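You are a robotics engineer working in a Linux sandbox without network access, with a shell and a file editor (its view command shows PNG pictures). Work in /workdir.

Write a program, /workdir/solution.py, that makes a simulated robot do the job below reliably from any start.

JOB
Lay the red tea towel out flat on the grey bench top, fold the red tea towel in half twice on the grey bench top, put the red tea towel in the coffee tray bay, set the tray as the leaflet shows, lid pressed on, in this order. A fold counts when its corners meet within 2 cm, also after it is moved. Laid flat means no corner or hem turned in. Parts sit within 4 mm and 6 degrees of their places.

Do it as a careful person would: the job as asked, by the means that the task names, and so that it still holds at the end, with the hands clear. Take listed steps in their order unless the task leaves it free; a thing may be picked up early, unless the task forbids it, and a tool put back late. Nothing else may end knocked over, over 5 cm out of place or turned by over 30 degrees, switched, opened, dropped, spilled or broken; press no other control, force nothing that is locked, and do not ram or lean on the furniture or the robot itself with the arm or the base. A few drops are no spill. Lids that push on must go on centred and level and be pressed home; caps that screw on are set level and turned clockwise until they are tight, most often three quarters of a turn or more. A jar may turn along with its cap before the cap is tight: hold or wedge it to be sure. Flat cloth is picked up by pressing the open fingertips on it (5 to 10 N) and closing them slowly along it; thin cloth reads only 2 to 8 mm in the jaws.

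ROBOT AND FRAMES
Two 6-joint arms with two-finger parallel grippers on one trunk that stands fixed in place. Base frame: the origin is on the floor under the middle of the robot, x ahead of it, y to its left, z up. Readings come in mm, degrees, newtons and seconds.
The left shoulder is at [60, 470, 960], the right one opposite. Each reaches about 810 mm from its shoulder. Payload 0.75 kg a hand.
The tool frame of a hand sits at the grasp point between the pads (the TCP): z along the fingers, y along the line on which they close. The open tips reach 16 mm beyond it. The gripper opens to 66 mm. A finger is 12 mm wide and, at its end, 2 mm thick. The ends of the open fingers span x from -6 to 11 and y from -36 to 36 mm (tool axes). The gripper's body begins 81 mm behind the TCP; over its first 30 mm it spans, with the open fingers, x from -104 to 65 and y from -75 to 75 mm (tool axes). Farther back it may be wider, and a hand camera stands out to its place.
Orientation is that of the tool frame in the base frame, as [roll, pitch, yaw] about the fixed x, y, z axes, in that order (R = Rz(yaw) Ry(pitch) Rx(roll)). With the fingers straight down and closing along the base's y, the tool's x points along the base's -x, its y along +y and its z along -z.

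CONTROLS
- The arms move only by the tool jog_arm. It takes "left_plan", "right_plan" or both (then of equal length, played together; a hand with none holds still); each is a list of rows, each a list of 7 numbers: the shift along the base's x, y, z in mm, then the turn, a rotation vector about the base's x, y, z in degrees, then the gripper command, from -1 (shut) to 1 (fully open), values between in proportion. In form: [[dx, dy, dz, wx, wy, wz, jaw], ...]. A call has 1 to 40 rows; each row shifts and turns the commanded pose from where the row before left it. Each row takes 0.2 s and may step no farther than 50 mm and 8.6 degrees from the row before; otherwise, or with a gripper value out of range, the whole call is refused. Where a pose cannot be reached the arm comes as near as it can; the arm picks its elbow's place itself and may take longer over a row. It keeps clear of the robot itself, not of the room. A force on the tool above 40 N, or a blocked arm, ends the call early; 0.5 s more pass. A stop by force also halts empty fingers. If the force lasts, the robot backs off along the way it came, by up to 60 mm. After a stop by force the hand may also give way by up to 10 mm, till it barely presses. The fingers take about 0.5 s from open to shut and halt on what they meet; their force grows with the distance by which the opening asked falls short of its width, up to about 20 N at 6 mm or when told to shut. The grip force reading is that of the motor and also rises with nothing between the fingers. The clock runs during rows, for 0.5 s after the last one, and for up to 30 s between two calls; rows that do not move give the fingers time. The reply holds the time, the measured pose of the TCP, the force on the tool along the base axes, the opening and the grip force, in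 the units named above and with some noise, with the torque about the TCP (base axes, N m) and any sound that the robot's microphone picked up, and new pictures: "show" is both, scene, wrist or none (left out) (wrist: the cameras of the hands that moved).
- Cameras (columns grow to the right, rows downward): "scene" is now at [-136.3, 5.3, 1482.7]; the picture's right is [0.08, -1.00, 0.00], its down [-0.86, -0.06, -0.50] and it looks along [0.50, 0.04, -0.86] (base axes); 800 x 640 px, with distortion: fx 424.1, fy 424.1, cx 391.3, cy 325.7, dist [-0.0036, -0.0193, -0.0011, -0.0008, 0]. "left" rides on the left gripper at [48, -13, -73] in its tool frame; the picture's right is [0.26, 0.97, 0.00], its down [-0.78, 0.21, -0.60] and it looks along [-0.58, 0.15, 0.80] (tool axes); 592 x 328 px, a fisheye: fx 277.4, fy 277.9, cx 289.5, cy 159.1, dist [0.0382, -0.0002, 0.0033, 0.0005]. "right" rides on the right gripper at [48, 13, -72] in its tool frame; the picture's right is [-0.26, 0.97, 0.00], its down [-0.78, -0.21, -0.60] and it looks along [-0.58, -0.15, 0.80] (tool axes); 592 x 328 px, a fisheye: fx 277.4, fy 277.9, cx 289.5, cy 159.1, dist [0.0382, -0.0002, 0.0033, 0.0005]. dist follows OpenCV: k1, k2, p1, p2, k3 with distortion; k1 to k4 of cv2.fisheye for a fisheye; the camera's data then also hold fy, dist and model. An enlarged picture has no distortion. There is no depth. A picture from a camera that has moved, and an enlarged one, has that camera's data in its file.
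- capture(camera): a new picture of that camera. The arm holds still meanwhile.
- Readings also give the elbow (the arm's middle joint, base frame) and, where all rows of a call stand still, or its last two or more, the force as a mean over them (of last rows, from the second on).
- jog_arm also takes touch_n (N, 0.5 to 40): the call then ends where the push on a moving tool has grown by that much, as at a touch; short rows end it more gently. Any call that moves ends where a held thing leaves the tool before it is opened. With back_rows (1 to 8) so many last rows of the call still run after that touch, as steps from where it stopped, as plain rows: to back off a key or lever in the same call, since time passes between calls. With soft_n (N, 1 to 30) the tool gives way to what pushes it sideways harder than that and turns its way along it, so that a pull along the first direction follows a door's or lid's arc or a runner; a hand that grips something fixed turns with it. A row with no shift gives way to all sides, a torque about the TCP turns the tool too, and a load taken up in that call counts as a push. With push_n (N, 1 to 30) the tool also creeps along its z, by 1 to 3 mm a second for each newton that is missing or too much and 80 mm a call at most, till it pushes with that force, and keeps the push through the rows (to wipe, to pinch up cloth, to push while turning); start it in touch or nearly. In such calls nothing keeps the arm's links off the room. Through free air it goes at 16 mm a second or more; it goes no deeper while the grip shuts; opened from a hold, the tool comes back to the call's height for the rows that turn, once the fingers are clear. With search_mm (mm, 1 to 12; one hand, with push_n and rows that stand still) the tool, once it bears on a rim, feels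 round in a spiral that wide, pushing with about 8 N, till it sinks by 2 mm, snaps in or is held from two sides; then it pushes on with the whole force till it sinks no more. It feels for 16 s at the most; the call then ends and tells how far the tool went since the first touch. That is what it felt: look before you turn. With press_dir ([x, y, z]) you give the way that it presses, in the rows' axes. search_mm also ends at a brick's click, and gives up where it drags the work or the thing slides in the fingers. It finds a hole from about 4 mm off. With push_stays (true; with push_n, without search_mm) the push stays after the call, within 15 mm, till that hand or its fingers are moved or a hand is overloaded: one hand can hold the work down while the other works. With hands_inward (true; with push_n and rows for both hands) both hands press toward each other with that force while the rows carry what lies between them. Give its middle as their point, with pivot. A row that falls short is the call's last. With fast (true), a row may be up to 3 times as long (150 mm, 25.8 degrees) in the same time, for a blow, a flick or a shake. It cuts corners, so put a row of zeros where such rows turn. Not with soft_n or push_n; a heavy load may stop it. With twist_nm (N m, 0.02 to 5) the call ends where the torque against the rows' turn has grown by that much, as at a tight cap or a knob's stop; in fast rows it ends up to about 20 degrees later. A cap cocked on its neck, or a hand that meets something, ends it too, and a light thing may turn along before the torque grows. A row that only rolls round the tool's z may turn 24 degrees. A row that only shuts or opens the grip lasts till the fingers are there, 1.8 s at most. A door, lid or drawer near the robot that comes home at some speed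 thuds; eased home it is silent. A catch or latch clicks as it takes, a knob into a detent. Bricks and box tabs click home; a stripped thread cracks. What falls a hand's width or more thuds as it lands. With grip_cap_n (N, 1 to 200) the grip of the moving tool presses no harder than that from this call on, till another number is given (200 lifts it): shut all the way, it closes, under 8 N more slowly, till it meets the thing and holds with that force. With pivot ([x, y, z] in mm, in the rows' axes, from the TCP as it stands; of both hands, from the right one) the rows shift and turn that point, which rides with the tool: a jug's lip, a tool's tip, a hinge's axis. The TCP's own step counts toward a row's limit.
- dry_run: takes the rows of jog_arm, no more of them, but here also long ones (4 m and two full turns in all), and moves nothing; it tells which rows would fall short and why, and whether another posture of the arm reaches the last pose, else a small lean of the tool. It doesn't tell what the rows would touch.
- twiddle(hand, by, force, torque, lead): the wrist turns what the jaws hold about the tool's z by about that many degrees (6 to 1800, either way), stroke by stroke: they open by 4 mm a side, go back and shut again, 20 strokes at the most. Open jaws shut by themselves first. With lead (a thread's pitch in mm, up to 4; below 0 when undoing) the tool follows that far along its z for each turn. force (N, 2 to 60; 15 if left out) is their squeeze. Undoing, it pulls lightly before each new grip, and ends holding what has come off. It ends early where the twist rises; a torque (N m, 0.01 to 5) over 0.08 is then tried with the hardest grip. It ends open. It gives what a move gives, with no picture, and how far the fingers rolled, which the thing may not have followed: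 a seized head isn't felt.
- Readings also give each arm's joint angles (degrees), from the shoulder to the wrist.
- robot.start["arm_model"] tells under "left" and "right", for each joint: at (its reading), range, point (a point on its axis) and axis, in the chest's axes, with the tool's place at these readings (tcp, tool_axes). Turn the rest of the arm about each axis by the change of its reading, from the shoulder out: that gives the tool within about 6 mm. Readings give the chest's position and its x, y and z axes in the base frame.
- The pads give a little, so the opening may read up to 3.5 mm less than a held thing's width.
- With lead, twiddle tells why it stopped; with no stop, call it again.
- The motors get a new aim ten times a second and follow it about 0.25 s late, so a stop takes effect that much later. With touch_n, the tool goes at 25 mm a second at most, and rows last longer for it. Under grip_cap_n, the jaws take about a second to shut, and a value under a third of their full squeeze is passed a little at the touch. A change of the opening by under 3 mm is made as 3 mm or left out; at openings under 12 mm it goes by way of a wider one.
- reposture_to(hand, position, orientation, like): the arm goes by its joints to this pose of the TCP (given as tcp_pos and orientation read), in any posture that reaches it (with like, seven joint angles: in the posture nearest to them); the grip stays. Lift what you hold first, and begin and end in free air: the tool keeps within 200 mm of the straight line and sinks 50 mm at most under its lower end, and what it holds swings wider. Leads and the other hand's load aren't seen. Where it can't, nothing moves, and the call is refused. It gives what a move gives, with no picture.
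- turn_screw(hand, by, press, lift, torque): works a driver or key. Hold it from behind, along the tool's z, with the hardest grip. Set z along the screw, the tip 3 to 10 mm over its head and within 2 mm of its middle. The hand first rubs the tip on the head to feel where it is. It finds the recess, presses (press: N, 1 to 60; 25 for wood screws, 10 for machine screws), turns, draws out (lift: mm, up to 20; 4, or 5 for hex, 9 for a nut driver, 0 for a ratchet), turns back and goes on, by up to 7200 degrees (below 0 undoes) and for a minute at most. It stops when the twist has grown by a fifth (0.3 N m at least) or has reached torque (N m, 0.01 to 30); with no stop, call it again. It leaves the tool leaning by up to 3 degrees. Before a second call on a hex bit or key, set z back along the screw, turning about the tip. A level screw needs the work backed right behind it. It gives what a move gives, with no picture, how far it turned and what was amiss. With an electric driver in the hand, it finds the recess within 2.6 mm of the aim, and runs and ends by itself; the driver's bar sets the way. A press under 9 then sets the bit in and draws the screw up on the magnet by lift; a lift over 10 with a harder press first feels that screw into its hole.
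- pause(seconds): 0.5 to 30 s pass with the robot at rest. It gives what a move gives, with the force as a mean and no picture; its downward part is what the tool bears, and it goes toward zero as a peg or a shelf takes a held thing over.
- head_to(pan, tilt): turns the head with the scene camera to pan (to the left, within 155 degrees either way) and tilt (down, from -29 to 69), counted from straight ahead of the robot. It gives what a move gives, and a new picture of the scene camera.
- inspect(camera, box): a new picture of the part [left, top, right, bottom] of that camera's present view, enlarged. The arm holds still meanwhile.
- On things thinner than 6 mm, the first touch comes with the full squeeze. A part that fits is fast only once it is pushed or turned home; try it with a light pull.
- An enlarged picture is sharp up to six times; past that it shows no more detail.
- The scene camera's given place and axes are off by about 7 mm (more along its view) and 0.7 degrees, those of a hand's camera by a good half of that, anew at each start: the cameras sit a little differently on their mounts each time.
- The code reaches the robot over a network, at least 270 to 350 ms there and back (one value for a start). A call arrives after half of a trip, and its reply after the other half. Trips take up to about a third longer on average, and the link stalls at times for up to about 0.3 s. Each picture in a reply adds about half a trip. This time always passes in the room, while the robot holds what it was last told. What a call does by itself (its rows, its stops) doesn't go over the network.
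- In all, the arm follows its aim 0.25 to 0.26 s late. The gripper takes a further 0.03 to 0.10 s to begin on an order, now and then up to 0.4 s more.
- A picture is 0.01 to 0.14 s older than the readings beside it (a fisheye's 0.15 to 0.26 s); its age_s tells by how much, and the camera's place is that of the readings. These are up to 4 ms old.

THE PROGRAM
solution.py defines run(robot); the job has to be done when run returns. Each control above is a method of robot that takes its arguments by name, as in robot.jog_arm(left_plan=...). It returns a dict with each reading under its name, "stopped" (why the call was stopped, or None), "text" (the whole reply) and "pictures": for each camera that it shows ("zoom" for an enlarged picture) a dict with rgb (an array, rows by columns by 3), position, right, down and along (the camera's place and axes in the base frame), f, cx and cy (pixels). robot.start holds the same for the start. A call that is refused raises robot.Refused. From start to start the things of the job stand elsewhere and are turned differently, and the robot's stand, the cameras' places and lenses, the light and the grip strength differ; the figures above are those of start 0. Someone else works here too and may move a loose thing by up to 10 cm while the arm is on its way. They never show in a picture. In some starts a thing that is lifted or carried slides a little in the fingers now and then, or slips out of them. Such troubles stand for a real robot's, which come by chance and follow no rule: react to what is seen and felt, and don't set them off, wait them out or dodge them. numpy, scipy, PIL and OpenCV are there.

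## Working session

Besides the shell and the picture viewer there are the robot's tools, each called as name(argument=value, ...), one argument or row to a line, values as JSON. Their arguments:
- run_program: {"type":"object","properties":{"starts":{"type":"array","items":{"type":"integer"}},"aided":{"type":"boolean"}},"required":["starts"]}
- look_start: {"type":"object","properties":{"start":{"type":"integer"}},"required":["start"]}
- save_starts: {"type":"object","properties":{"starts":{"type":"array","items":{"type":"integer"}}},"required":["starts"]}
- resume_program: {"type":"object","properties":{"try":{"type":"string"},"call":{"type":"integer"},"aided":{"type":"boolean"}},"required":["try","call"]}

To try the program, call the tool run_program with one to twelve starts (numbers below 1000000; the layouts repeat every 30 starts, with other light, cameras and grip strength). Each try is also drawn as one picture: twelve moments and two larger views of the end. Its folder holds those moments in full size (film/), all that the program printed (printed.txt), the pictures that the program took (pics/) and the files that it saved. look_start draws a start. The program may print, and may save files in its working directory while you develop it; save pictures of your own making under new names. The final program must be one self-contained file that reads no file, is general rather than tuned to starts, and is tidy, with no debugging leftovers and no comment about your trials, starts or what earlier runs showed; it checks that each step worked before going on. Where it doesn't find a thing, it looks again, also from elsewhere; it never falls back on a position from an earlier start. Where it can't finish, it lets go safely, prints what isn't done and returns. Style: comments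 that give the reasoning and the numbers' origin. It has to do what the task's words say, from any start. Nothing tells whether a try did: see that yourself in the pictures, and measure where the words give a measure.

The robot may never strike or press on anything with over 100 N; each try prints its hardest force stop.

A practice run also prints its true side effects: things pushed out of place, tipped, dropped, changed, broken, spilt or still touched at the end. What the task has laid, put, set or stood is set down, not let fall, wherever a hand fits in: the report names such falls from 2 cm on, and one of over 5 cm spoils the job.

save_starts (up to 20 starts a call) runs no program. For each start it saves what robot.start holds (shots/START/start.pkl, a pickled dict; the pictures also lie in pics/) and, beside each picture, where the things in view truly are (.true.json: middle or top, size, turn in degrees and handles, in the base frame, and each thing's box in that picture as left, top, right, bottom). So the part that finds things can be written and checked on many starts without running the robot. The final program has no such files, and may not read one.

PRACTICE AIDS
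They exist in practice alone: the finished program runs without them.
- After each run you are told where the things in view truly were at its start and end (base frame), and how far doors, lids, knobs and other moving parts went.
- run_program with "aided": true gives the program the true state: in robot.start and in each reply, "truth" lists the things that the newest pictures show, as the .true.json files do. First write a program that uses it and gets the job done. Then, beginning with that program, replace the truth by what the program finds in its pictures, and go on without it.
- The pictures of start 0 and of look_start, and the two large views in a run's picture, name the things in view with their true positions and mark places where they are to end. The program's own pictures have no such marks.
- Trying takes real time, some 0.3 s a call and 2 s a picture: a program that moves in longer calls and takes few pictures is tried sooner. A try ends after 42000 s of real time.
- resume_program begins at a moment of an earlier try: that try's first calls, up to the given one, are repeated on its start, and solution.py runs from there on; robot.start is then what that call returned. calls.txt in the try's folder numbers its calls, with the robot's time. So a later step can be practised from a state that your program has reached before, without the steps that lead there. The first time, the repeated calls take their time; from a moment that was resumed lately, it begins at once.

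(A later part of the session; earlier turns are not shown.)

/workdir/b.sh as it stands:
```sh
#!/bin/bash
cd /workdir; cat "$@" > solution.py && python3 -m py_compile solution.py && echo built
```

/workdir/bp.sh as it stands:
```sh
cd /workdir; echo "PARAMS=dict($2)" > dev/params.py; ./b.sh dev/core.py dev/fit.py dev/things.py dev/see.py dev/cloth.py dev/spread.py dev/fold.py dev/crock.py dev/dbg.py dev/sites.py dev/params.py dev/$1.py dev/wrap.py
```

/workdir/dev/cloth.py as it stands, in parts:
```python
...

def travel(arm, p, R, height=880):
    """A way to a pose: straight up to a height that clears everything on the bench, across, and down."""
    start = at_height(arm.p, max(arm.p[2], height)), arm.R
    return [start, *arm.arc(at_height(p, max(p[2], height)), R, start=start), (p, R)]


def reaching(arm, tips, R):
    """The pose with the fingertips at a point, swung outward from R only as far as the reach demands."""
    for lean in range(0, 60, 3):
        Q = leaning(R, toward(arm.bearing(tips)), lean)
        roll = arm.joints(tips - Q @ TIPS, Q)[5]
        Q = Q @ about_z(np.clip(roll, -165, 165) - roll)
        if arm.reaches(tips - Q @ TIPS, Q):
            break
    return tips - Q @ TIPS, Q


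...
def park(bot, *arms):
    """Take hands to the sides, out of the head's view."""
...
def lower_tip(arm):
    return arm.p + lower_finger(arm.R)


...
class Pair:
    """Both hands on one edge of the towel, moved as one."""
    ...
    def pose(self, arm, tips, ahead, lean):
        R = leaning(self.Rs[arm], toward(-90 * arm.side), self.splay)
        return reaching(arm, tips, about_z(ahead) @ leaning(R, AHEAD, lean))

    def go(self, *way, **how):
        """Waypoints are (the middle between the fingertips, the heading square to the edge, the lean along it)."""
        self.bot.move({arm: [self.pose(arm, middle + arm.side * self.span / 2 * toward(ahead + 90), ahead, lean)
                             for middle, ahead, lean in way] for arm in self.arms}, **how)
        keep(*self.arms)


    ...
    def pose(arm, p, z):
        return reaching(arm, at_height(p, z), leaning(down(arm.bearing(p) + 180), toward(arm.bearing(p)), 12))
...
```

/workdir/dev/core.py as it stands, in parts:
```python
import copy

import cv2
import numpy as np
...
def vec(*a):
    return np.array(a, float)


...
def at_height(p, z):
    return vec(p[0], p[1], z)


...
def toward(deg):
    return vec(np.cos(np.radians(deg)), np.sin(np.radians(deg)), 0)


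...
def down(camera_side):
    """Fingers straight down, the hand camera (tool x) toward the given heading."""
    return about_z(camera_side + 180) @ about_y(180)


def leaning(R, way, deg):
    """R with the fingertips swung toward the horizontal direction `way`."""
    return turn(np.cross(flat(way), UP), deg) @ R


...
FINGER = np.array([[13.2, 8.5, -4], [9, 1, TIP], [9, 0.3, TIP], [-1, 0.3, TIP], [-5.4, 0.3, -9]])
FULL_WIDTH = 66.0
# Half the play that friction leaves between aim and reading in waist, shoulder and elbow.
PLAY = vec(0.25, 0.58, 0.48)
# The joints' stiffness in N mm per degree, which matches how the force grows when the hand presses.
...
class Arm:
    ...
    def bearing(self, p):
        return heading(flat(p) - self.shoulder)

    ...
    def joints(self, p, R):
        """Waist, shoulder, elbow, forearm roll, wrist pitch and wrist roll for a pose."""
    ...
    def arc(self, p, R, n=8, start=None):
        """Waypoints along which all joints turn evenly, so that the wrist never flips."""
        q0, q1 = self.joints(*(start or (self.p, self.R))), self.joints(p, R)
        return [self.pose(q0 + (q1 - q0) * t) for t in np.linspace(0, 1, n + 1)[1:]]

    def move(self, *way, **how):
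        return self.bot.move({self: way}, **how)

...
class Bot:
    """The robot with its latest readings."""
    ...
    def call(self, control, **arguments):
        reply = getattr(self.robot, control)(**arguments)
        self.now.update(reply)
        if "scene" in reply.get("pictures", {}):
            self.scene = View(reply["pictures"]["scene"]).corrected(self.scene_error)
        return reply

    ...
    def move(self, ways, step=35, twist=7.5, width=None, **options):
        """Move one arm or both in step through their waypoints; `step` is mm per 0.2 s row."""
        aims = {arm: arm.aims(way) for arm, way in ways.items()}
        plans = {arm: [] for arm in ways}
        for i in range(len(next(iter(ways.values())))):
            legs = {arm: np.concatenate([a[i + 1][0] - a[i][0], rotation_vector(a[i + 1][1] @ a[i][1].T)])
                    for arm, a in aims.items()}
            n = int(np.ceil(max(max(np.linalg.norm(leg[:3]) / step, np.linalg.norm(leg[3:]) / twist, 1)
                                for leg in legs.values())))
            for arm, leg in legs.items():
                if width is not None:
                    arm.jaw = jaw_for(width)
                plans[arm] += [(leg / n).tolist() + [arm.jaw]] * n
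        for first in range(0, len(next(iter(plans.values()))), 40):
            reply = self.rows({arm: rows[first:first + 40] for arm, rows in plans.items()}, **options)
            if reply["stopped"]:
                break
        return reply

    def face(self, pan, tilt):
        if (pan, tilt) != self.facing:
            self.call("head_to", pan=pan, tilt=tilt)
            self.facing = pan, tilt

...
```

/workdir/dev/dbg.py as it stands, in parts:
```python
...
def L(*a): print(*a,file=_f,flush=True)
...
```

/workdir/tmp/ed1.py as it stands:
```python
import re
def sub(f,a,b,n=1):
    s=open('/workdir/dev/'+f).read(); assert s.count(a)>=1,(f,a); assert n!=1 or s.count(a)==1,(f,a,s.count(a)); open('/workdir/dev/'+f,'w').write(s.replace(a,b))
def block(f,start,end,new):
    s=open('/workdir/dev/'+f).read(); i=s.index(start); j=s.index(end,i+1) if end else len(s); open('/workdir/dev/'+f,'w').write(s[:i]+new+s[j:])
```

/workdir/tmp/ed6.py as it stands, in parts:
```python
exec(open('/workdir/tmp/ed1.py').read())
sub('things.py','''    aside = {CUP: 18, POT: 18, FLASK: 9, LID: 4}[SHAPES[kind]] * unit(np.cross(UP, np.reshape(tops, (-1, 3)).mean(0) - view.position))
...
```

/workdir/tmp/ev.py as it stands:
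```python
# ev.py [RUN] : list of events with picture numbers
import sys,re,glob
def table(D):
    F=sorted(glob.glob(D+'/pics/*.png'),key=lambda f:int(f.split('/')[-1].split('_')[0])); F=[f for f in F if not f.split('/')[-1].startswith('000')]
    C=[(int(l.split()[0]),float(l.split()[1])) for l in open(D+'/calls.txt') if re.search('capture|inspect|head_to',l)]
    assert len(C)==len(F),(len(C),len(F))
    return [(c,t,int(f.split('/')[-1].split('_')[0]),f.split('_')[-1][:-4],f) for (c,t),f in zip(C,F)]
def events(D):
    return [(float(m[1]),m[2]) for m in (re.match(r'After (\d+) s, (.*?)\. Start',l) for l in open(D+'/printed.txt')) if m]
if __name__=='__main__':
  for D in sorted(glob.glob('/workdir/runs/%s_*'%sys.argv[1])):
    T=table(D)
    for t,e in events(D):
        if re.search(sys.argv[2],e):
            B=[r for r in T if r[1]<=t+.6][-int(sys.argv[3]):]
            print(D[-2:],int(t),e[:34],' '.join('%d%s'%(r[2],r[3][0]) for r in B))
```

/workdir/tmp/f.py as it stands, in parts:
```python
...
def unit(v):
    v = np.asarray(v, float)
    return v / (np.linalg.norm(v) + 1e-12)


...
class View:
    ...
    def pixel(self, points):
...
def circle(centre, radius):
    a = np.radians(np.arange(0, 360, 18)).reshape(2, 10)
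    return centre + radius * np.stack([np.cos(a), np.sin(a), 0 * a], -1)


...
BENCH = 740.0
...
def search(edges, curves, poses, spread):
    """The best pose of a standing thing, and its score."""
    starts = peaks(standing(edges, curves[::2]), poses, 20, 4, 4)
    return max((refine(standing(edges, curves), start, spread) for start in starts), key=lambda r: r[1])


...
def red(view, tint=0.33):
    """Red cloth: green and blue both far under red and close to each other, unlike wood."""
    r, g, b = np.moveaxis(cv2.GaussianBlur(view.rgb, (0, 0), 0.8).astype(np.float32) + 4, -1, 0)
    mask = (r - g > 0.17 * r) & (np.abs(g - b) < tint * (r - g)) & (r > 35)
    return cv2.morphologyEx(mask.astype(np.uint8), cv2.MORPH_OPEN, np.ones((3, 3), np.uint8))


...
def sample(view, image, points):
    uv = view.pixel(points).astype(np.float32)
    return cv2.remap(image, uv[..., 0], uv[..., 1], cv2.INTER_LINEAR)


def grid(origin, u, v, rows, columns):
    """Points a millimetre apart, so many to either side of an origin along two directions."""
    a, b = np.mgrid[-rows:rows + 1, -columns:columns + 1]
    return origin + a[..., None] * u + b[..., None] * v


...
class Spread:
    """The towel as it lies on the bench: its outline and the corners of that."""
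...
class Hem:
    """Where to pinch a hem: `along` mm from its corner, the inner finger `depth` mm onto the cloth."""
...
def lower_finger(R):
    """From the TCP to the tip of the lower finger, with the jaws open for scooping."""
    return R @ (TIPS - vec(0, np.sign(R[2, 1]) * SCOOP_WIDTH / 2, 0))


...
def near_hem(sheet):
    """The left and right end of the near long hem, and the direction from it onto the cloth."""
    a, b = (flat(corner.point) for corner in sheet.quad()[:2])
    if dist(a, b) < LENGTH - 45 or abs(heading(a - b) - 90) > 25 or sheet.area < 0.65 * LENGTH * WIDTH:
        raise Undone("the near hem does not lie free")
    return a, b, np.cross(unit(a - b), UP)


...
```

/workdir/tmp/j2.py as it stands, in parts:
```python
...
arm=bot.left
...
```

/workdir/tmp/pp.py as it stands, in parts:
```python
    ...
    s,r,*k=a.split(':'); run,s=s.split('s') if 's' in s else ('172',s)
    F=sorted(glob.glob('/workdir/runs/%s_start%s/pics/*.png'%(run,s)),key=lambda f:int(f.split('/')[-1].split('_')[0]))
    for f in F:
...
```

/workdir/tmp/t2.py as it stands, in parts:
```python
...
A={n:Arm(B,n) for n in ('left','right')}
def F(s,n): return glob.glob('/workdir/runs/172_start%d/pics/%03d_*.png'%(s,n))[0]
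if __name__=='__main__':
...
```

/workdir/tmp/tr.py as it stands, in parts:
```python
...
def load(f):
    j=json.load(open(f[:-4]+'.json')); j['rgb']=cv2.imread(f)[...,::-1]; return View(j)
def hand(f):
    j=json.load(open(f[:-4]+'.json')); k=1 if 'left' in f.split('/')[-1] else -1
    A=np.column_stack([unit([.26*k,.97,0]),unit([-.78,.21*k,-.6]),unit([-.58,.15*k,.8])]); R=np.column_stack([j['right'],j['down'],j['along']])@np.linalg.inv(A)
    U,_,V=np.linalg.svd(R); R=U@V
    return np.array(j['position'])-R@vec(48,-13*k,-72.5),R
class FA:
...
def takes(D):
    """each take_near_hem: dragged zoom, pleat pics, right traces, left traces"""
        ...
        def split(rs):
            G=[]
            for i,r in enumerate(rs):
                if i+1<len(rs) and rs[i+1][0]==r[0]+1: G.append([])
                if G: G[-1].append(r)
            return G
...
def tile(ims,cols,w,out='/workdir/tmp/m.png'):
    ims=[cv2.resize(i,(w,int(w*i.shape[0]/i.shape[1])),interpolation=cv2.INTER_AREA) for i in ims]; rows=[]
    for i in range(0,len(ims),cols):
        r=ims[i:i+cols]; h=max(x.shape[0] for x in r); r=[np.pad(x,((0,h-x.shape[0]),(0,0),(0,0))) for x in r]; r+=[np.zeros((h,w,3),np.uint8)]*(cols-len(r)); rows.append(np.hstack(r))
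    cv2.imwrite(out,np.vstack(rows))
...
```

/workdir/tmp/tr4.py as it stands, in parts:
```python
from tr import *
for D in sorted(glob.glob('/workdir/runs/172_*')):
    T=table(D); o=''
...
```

```bash
cd /workdir; cat > tmp/tr5.py <<'E'
from tr import *
ims=[]
for a_ in sys.argv[2:]:
  s,ns=a_.split(':'); ns=[int(x) for x in ns.split(',')]
  for t in takes('/workdir/runs/172_start'+s):
    if t['z'][2] not in ns: continue
    a,b,u=near_hem(Spread(load(t['z'][4]))); v=unit(a-b); g=t['R'][0]; k=int(sys.argv[1])
    V=load(g[k][4]); p,R=hand(g[2][4]); tip=p+lower_finger(R); im=V.rgb[...,::-1].copy(); im=(255*(im/255.)**.75).astype(np.uint8)
    for d in range(0,65,4): cv2.circle(im,tuple(V.pixel(tip+45*v+d*u).astype(int).tolist()),2,(0,255,0),-1)
    cv2.putText(im,'%s:%d %s'%(s,g[k][2],'OK' if len(g)>4 else 'FAIL'),(3,20),0,.8,(0,255,255),2); ims.append(im[:,60:500])
    cv2.putText(ims[-1],'%s:%d %s'%(s,g[k][2],'OK' if len(g)>4 else 'FAIL'),(3,50),0,.8,(0,255,255),2) if 0 else None
tile(ims,4,375)
E
cd tmp; python3 tr5.py 2 69:476,742,2516,149,560,1289,1459,1713,1932,2202,3055,2368 67:240,360,1228,475,616,809,1089,1342
```

```text
(no output)
```

View /workdir/tmp/m.png

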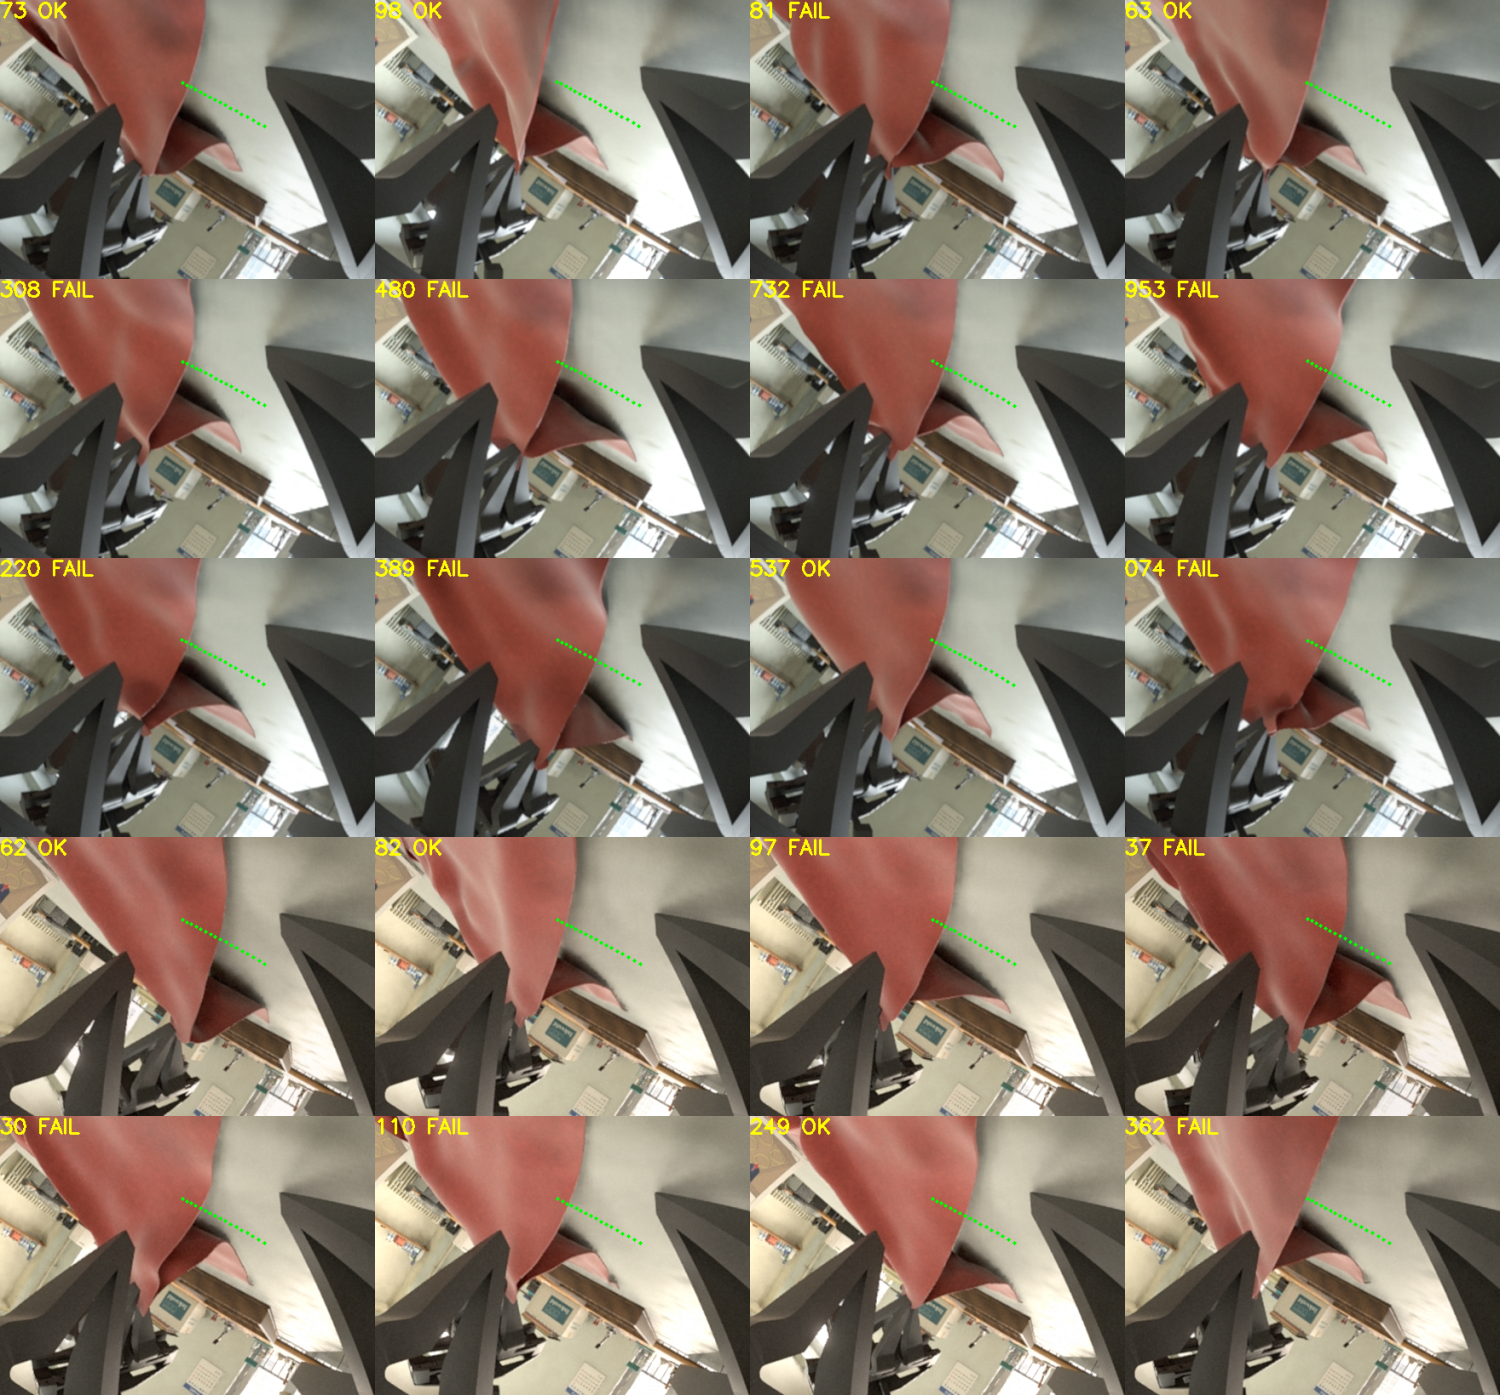

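```bash
cd /workdir; cat > tmp/tr6.py <<'E'
from tr import *
ims=[]
def notch(V,tip,u,v):
    G=grid(tip+45*u+110*v,v,u,90,65); m=sample(V,red(V).astype(np.float32),G)>.5
    n,lab=cv2.connectedComponents((~m).astype(np.uint8)); free=lab==lab[20,5]
    P=G[free]-tip; 
    return G,m,free
for D in sorted(glob.glob('/workdir/runs/172_*')):
  s=D[-2:]
  for t in takes(D):
    if (s,t['z'][2]) not in [('69',x) for x in (476,742,2516,149,560,1289,1459,1713,1932,2202,3055,2368)]+[('67',x) for x in (240,360,1228,475,616,809,1089,1342)]+[('70',576),('70',750),('70',668),('60',170),('60',1195),('63',173),('63',1590),('62',1245),('62',705),('61',146),('64',456),('66',454)]: continue
    a,b,u=near_hem(Spread(load(t['z'][4]))); v=unit(a-b); g=t['R'][0]
    V=load(g[2][4]); p,R=hand(g[2][4]); tip=p+lower_finger(R)
    G=grid(tip+45*u+110*v,v,u,110,65); im=sample(V,V.rgb,G)[...,::-1]; im=(255*(im/255.)**.7).astype(np.uint8)
    im[45,::3]=(0,255,0); h=int((b+225*v-tip)@v); im[h,::3]=(255,255,0)
    im=cv2.resize(im[::-1].copy(),None,fx=1.43,fy=1.43)
    cv2.putText(im,'%s:%d %s'%(s,g[2][2],'OK' if len(g)>4 else 'FAIL'),(3,305),0,.55,(0,255,255),2); ims.append(im)
tile(ims,8,187)
E
cd tmp; python3 tr6.py
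```

```text
(no output)
```

View /workdir/tmp/m.png

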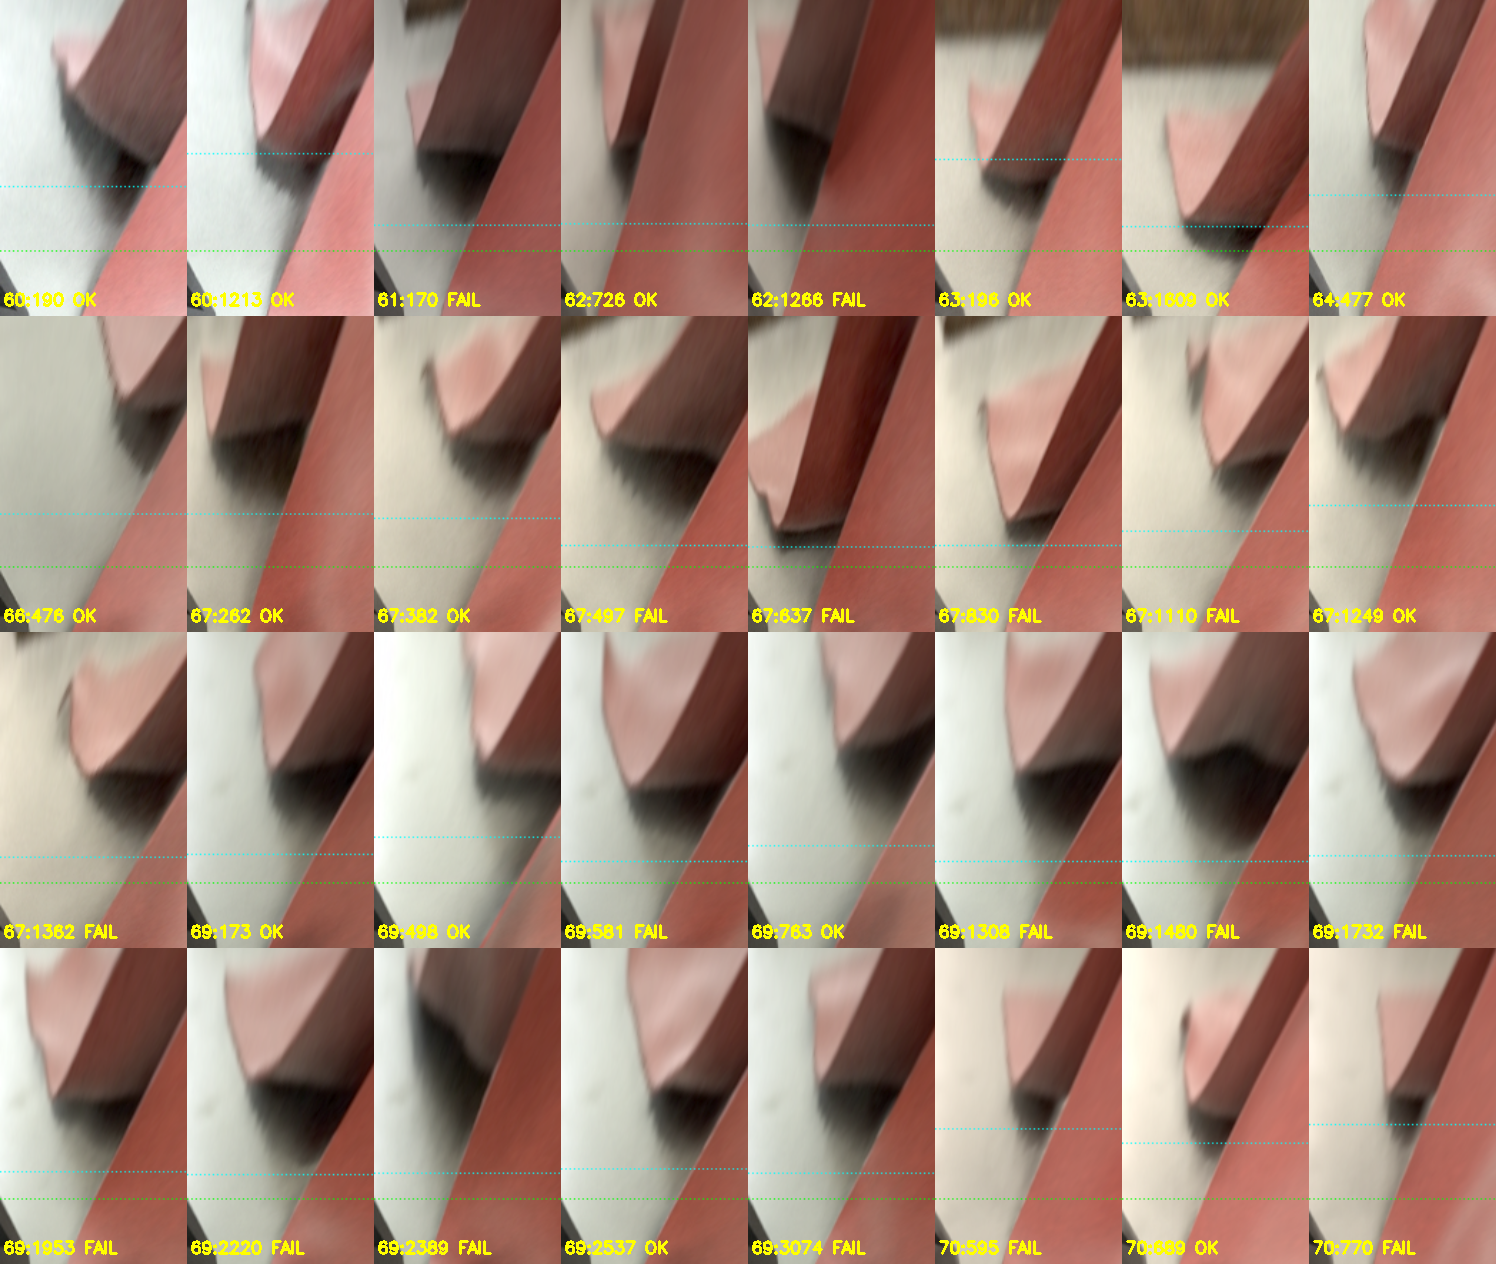

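```bash
cd /workdir; cd tmp; python3 tr5.py 1 69:476,742,560,1289,1713,2202 67:240,360,475,616,809,1089
```

```text
(no output)
```

View /workdir/tmp/m.png

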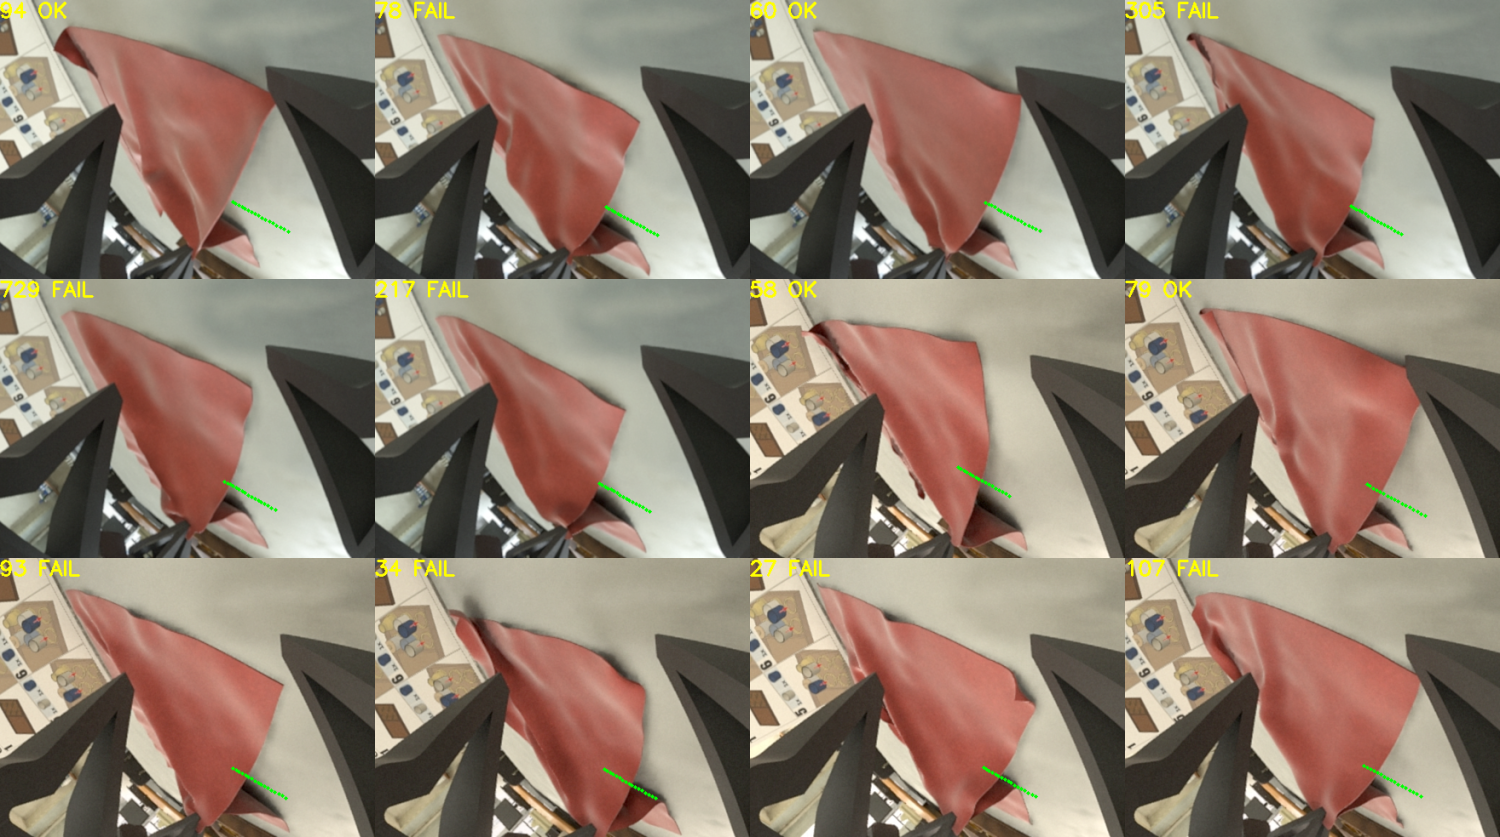

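```bash
cd /workdir; grep "^171" tmp/traces.txt | grep "trace r" | sed -E 's/ +/ /g; s/trace r //; s/floor 7../ /' | cut -c5-110 | sort -t: -k1,1 -s | awk '{print}' | head -60
```

```text
27:208 [ -8.3 -26.9]   entry 140 off 8 end 18 25: E16 M33 40,29 40,28 40,31 40,30 21,30 w 0.0
27:231 [-12.3 -32.9]   entry 140 off 10 end 29 26: E25 M25 40,29 40,32 40,30 25,27 w 1.8
27:326 [ -0.9 -21. ]   entry 140 off 12 end 40 19: E30 M35 40,32 40,34 29,33 w 1.8
30:250 [-29. -10.9]   entry 140 off -4 end 51 26: E9 M31 40,27 34,32 w 1.8
30:336 [-19.9 -5.3]   entry 140 off -4 end 40 30: E0 M9 40,4 40,10 26,12 w 0.0
30:359 [-4. -3.1]   entry 140 off 10 end 29 34: E0 M33 40,12 40,0 40,0 23,0 w 0.0
33:312 [-25.5 14.9]   entry 140 off 9 end 40 24: E40 M34 40,31 40,30 31,32 w 1.9
33:398 [-30. 9.1]   entry 140 off 0 end 40 11: E19 M31 40,33 40,34 25,37 w 1.9
35:188 [-12. 2.9]   entry 140 off 19 end 40 24: E51 M30 40,32 40,36 28,27 w 1.7
35:278 [-1. -1.]   entry 140 off 12 end 40 34: E9 M20 40,6 40,21 28,9 w 1.6
35:363 [-25. 0.1]   entry 140 off 6 end 51 10: E18 M44 40,43 21,38 w 1.8
42:184 [-27. 33.]   entry 132 off -4 end 40 10: E34 M32 40,33 40,31 20,44 w 1.7
42:276 [-20.9 39.1]   entry 127 off -4 end 40 30: E22 M18 40,21 40,13 31,27 w 1.7
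42:365 [-21.6 33.6]   entry 129 off -4 end 40 17: E35 M41 40,32 40,29 27,36 w 1.4
43:156 [ 9.7 53.1]   entry 112 off -4 end 62 30: E0 M0 40,0 w 62.9
43:172 [10.6 75.1]   entry 104 off -4 end 62 30: E7 M0 40,0 w 62.9
43:310 [-19.3 42.9]   entry 122 off -4 end 29 30: E15 M2 40,10 40,14 40,20 33,20 w 1.7
47:165 [-1. -4.]   entry 140 off 1 end 29 16: E39 M32 40,36 40,35 40,24 30,23 w 1.6
47:261 [ 1. -18.]   entry 140 off -1 end 29 16: E19 M22 40,33 40,38 40,20 25,15 w 2.0
47:365 [4. 6.]   entry 140 off 2 end 40 14: E20 M18 40,31 40,39 33,31 w 1.6
48:289 [-8. 4.1]   entry 140 off 12 end 18 31: E8 M3 40,14 40,20 40,22 40,19 23,31 w 0.0
48:314 [-5.9 8.1]   entry 140 off 15 end 18 29: E7 M0 40,10 40,17 40,19 40,24 25,34 w 1.7
48:409 [-11. 16.]   entry 140 off 25 end 18 21: E36 M24 40,29 40,33 40,33 40,31 19,30 w 1.7
49:164 [-36.1 17.8]   entry 140 off -4 end 29 15: E36 M28 40,27 40,25 40,37 15,34 w 1.9
49:260 [-35.3 27.6]   entry 139 off -4 end 29 24: E29 M26 40,26 40,32 40,29 28,29 w 1.8
49:352 [-32.8 24.2]   entry 140 off -3 end 29 21: E41 M27 40,27 40,26 40,37 23,28 w 1.9
50:200 [ 6.2 44. ]   entry 122 off -4 end 29 30: E2 M8 40,9 40,12 40,23 31,26 w 1.6
50:289 [-24.9 37.1]   entry 129 off -4 end 29 15: E31 M14 40,22 40,24 40,35 19,36 w 1.9
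50:379 [20.6 41.7]   entry 124 off -4 end 40 30: E12 M19 40,6 40,3 29,0 w 2.2
51:176 [-20. 8.]   entry 140 off -1 end 51 27: E12 M42 40,32 32,24 w 1.5
51:258 [-24.1 22.9]   entry 140 off 9 end 51 33: E14 M2 40,8 29,14 w 1.9
51:341 [-23. 11.9]   entry 140 off -4 end 51 10: E28 M51 40,44 34,36 w 1.9
```

```bash
cd /workdir; cat > tmp/tr7.py <<'E'
from tr import *
ims=[]
for a in sys.argv[2:]:
    s,c=a.split(':'); T=table('/workdir/runs/%s_start%s'%(sys.argv[1],s)); B=[r for r in T if r[0]<=int(c)]
    i=max(k for k in range(len(B)-1) if B[k+1][0]==B[k][0]+1 and B[k][3]==B[k+1][3]==B[-1][3])
    for r in B[i+2:i+6]:
        im=(255*(cv2.imread(r[4])/255.)**.75).astype(np.uint8)[:,60:530].copy(); cv2.putText(im,a,(3,20),0,.7,(0,255,255),2); ims.append(im)
tile(ims,4,375)
E
cd tmp; python3 tr7.py 171 43:156 43:172 43:310 50:200 50:289
```

```text
(no output)
```

View /workdir/tmp/m.png

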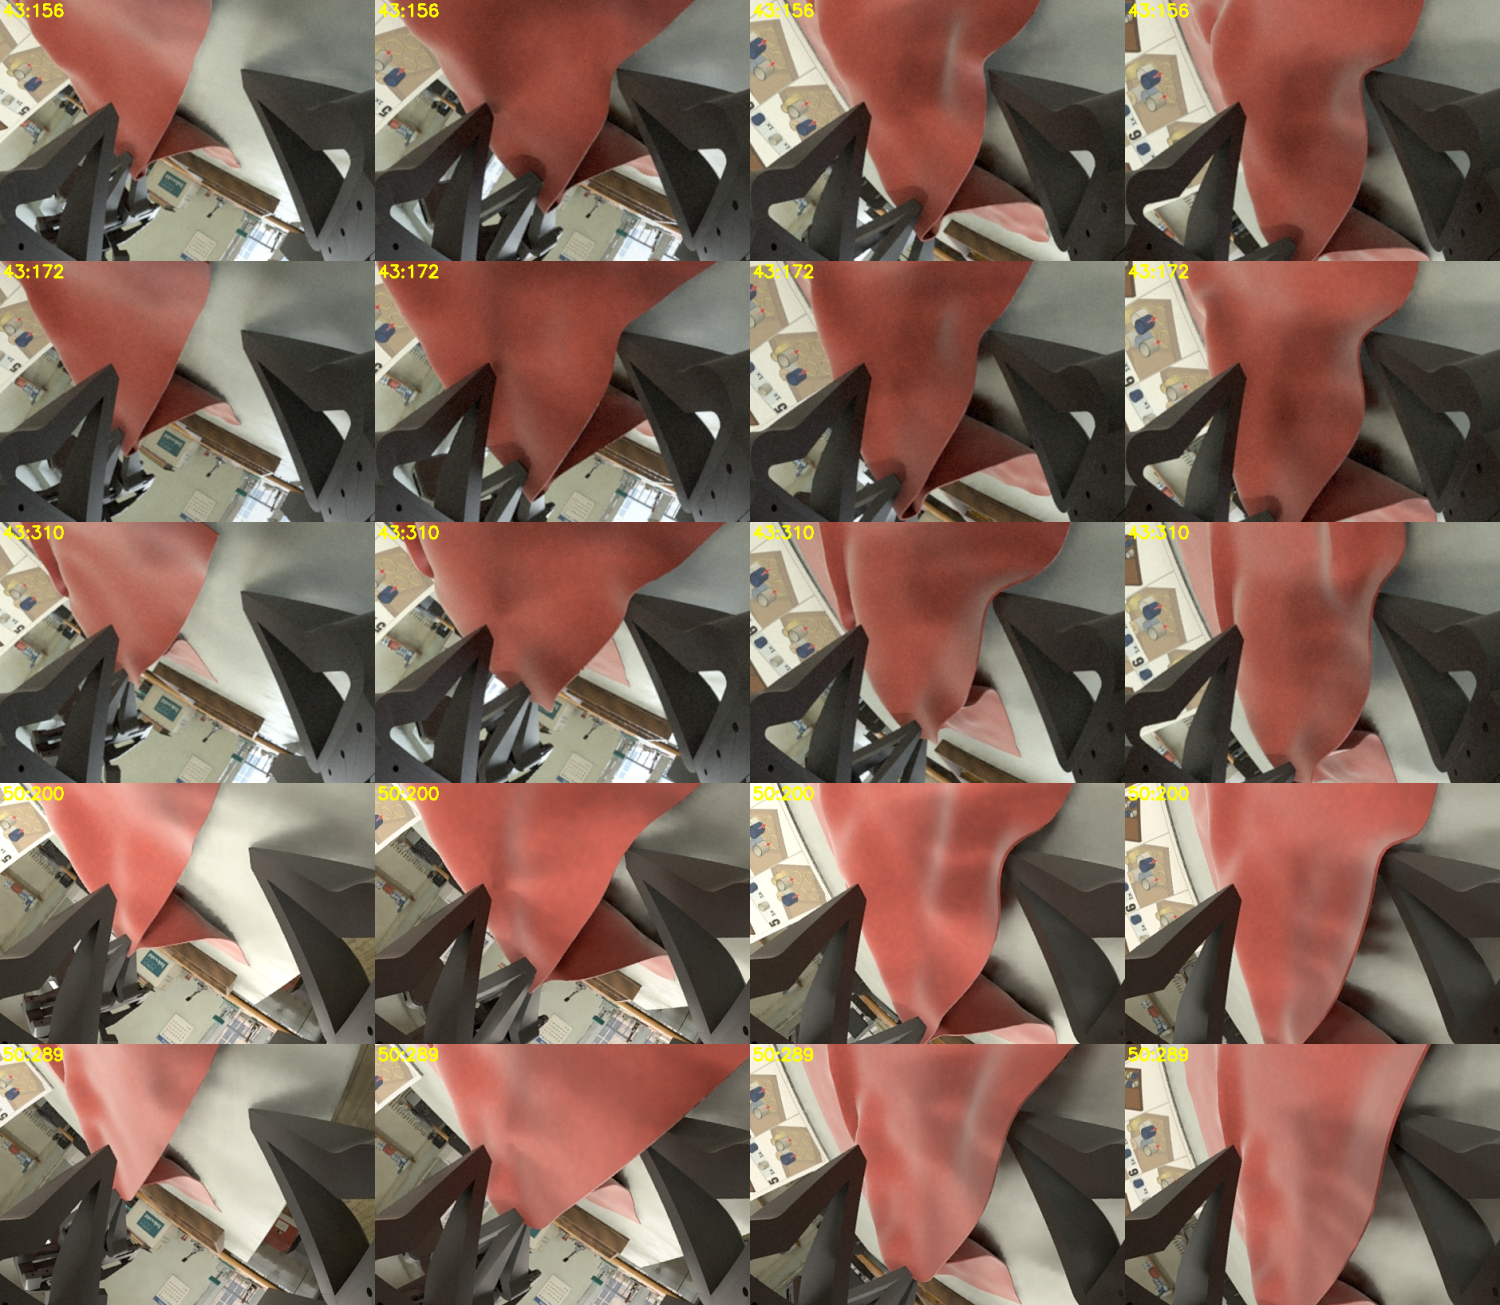

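```bash
cd /workdir; cat > tmp/e173.py <<'E'
exec(open('/workdir/tmp/ed1.py').read())
sub('core.py','import copy\n','import copy\nimport re\n')
sub('core.py','''        plans = {arm: [] for arm in ways}
''','''        plans, heads_for = {arm: [] for arm in ways}, []
''')
block('core.py','        for first in range(0, len(next(iter(plans','    def face','''            heads_for += [i] * n
        for first in range(0, len(heads_for), 40):
            reply = self.rows({arm: rows[first:first + 40] for arm, rows in plans.items()}, **options)
            short = re.search(r"out of reach\\D*row (\\d+)", reply["text"])
            if reply["stopped"] or short:
                break
        if short and not reply["stopped"]:
            # A row that falls short ends its call. Its waypoint is tried again in finer turns, which a nearly
            # straight wrist needs, and after that it is left out.
            i = heads_for[first + int(short[1]) - 1] + (twist == FINE_TWIST)
            if i <= heads_for[-1]:
                return self.move({arm: way[i:] for arm, way in ways.items()}, step, FINE_TWIST, width, **options)
        return reply

''')
sub('core.py','''FULL_WIDTH = 66.0
''','''FULL_WIDTH = 66.0
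FINE_TWIST = 2.5    # degrees a row
''')
block('cloth.py','def travel(','def reaching','''def above(arm, p, R, height):
    """A pose raised to a height, and drawn toward the shoulder where the elbow would be stretched up there."""
    p = at_height(p, max(p[2], height))
    for _ in range(10):
        if arm.joints(p, R)[2] < 28:
            p = p - 6 * toward(arm.bearing(p))
    return p, R


def travel(arm, p, R, height=880):
    """A way to a pose: up to a height that clears everything on the bench, across, and down."""
    start = above(arm, arm.p, arm.R, height)
    return [start, *arm.arc(*above(arm, p, R, height), start=start), (p, R)]


''')
E
python3 tmp/e173.py; cat > dev/e19.py <<'E'
def run(robot):
    bot=Bot(robot); left,right=bot.left,bot.right; u,v=vec(1,0,0),vec(0,1,0); H=110
    def mk(hem,R,H):
        def at(along, depth, z, aside=0):
            Q = leaning(leaning(R, hem.leg, aside), hem.inward, 45)
            return at_height(hem.corner + along * hem.leg + depth * hem.inward, z+H) - lower_finger(Q), Q
        return at
    def probe(arm,way,tag):
        r=robot.dry_run(**{arm.name+'_plan':[[*map(float,5*way),0,0,0,arm.jaw]]*30}); L(tag,r['text'][:260].replace('\n',' | '))
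    b=vec(362,-150,0); apex=at_height(b+225*v+16*u,BENCH+58+H)
    at=mk(Hem(b+225*v-15*u,v,u),down(-90),H)
    left.move(*travel(left,*reaching(left,apex,leaning(leaning(down(180),-v,30),-u,12))),width=0,step=45)
    right.move(*travel(right,*at(-100,38,742,28)),width=64,step=45)
    for a,c in ((30,12),(30,30),(40,30),(40,38)):
        left.go(*reaching(left,apex,leaning(leaning(down(180),-v,a),-u,c))); L(left.tips-apex,bot.now['left_joint angles'])
        for d,s in ((38,28),(60,28),(38,0)):
            right.go(*at(-100,d,742,s)); probe(right,v,'holder %d %d depth %d aside %d from %.0f:'%(a,c,d,s,(lower_tip(right)-left.tips)@v))
    park(bot,right)
    at=mk(Hem(vec(365,318,0)-25*v-15*u,-v,u),down(90),20)
    left.move(*travel(left,*at(-5,28,746)),width=0,step=45); L(bot.now['left_joint angles'])
    pair=Pair(bot,337,{left:down(90)},27); pair.splay=15
    _r=Bot.rows
    def rows(s,p,**k):
        r=_r(s,p,**k); L(len(next(iter(p.values()))),[l[:200] for l in r['text'].split('\n') if 'reach' in l],r['left_joint angles']); return r
    Bot.rows=rows
    left.go(*pair.pose(left,vec(365,292,815),0,0),step=12)
E
./bp.sh e19 "T=200"
```

```text
built
```

run_program(
  starts=[60],
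)

```text
start 60: the program ran to its end; ended at 51 s after 33 calls; force stops 0; side effects: none; picture: runs/173_start60/film.png
truly, at the start (base frame, mm): red tea towel middle [454.0, 464.0, 760.0], its own corners [[468.0, 531.0, 741.0], [540.0, 422.0, 748.0], [477.0, 410.0, 784.0], [369.0, 550.0, 741.0]], 27% lying open; grey bench top top [625.0, 160.0, 740.0], turned -90.0 degrees; coffee tray bay top [445.0, 133.0, 745.0], turned -90.0 degrees; espresso cup middle [314.0, -205.0, 777.0], turned -88.0 degrees; espresso cup middle [398.0, -202.0, 777.0], turned -88.0 degrees; espresso cup middle [584.0, -310.0, 777.0], turned 0.0 degrees; espresso cup middle [396.0, -332.0, 775.0], turned -52.0 degrees; sugar pot middle [482.0, -199.0, 779.0], turned -88.0 degrees; milk flask middle [617.0, -209.0, 782.0], turned -23.0 degrees; sugar pot lid middle [485.0, -283.0, 762.0], turned -88.0 degrees; coffee tray middle [445.0, 50.0, 755.0], turned -90.0 degrees; crockery board middle [436.0, -243.0, 744.0], turned -88.0 degrees; leaflet middle [755.0, -30.0, 873.0], turned -90.0 degrees
truly, at the end (base frame, mm): red tea towel middle [454.0, 464.0, 760.0], its own corners [[468.0, 531.0, 741.0], [540.0, 422.0, 748.0], [477.0, 410.0, 784.0], [369.0, 550.0, 741.0]], 27% lying open; grey bench top top [625.0, 160.0, 740.0], turned -90.0 degrees; coffee tray bay top [445.0, 133.0, 745.0], turned -90.0 degrees; espresso cup middle [314.0, -205.0, 777.0], turned -88.0 degrees; espresso cup middle [398.0, -202.0, 777.0], turned -88.0 degrees; espresso cup middle [584.0, -310.0, 777.0], turned 0.0 degrees; espresso cup middle [396.0, -332.0, 775.0], turned -52.0 degrees; sugar pot middle [482.0, -199.0, 779.0], turned -88.0 degrees; milk flask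 middle [617.0, -209.0, 782.0], turned -23.0 degrees; sugar pot lid middle [485.0, -283.0, 762.0], turned -88.0 degrees; coffee tray middle [445.0, 50.0, 755.0], turned -90.0 degrees
```

```bash
cd /workdir; cp tmp/final_172.py solution.py; cut -c1-330 runs/173_start60/log.txt
```

```text
[ 0.3 -0.7 -0.2] [38.6, 25.8, 0.0, 86.5, 34.8, 61.3, 26.5]
holder 30 12 depth 38 aside 28 from -100: every row is in reach
holder 30 12 depth 60 aside 28 from -99: every row is in reach
holder 30 12 depth 38 aside 0 from -96: right hand would fall short: row 25, 26, 27, 28, 29, 30 (row 25: joint 2 at its end (1 is at the shoulder); short by 4.0 mm and 0.0 degrees; no clear posture reaches the last pose from here; it does with the tool turned by [21.0, 0.0, 21.0] degrees about the b
[ 2.1  1.4 -3.1] [34.5, 35.6, 0.0, 74.6, 41.8, 78.7, 31.2]
holder 30 30 depth 38 aside 28 from -103: every row is in reach
holder 30 30 depth 60 aside 28 from -100: every row is in reach
holder 30 30 depth 38 aside 0 from -97: right hand would fall short: row 24, 25, 26, 27, 28, 29, 30 (row 24: joint 2 at its end (1 is at the shoulder); short by 3.0 mm and 0.0 degrees; no clear posture reaches the last pose from here; it does with the tool turned by [21.0, 0.0, 21.0] degrees about t
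[-1.2  0.2 -3.7] [32.4, 32.7, 0.0, 84.1, 52.0, 72.2, 22.7]
holder 40 30 depth 38 aside 28 from -102: every row is in reach
holder 40 30 depth 60 aside 28 from -98: every row is in reach
holder 40 30 depth 38 aside 0 from -101: right hand would fall short: row 25, 26, 27, 28, 29, 30 (row 25: joint 2 at its end (1 is at the shoulder); short by 6.0 mm and 0.0 degrees; no clear posture reaches the last pose from here; it does with the tool turned by [21.0, 0.0, 21.0] degrees about the b
[ 0.3 -0.1  1. ] [31.3, 35.7, 0.0, 80.2, 54.1, 78.0, 26.1]
holder 40 38 depth 38 aside 28 from -103: every row is in reach
holder 40 38 depth 60 aside 28 from -99: every row is in reach
holder 40 38 depth 38 aside 0 from -96: right hand would fall short: row 24, 25, 26, 27, 28, 29, 30 (row 24: joint 2 at its end (1 is at the shoulder); short by 3.0 mm and 0.0 degrees; no clear posture reaches the last pose from here; it does with the tool turned by [21.0, 0.0, 21.0] degrees about t
[43.7, 19.0, 0.0, 140.1, -115.0, 32.6, 63.7]
7 [] [22.2, 12.2, 0.0, 124.4, 20.8, 39.7, -83.9]
```

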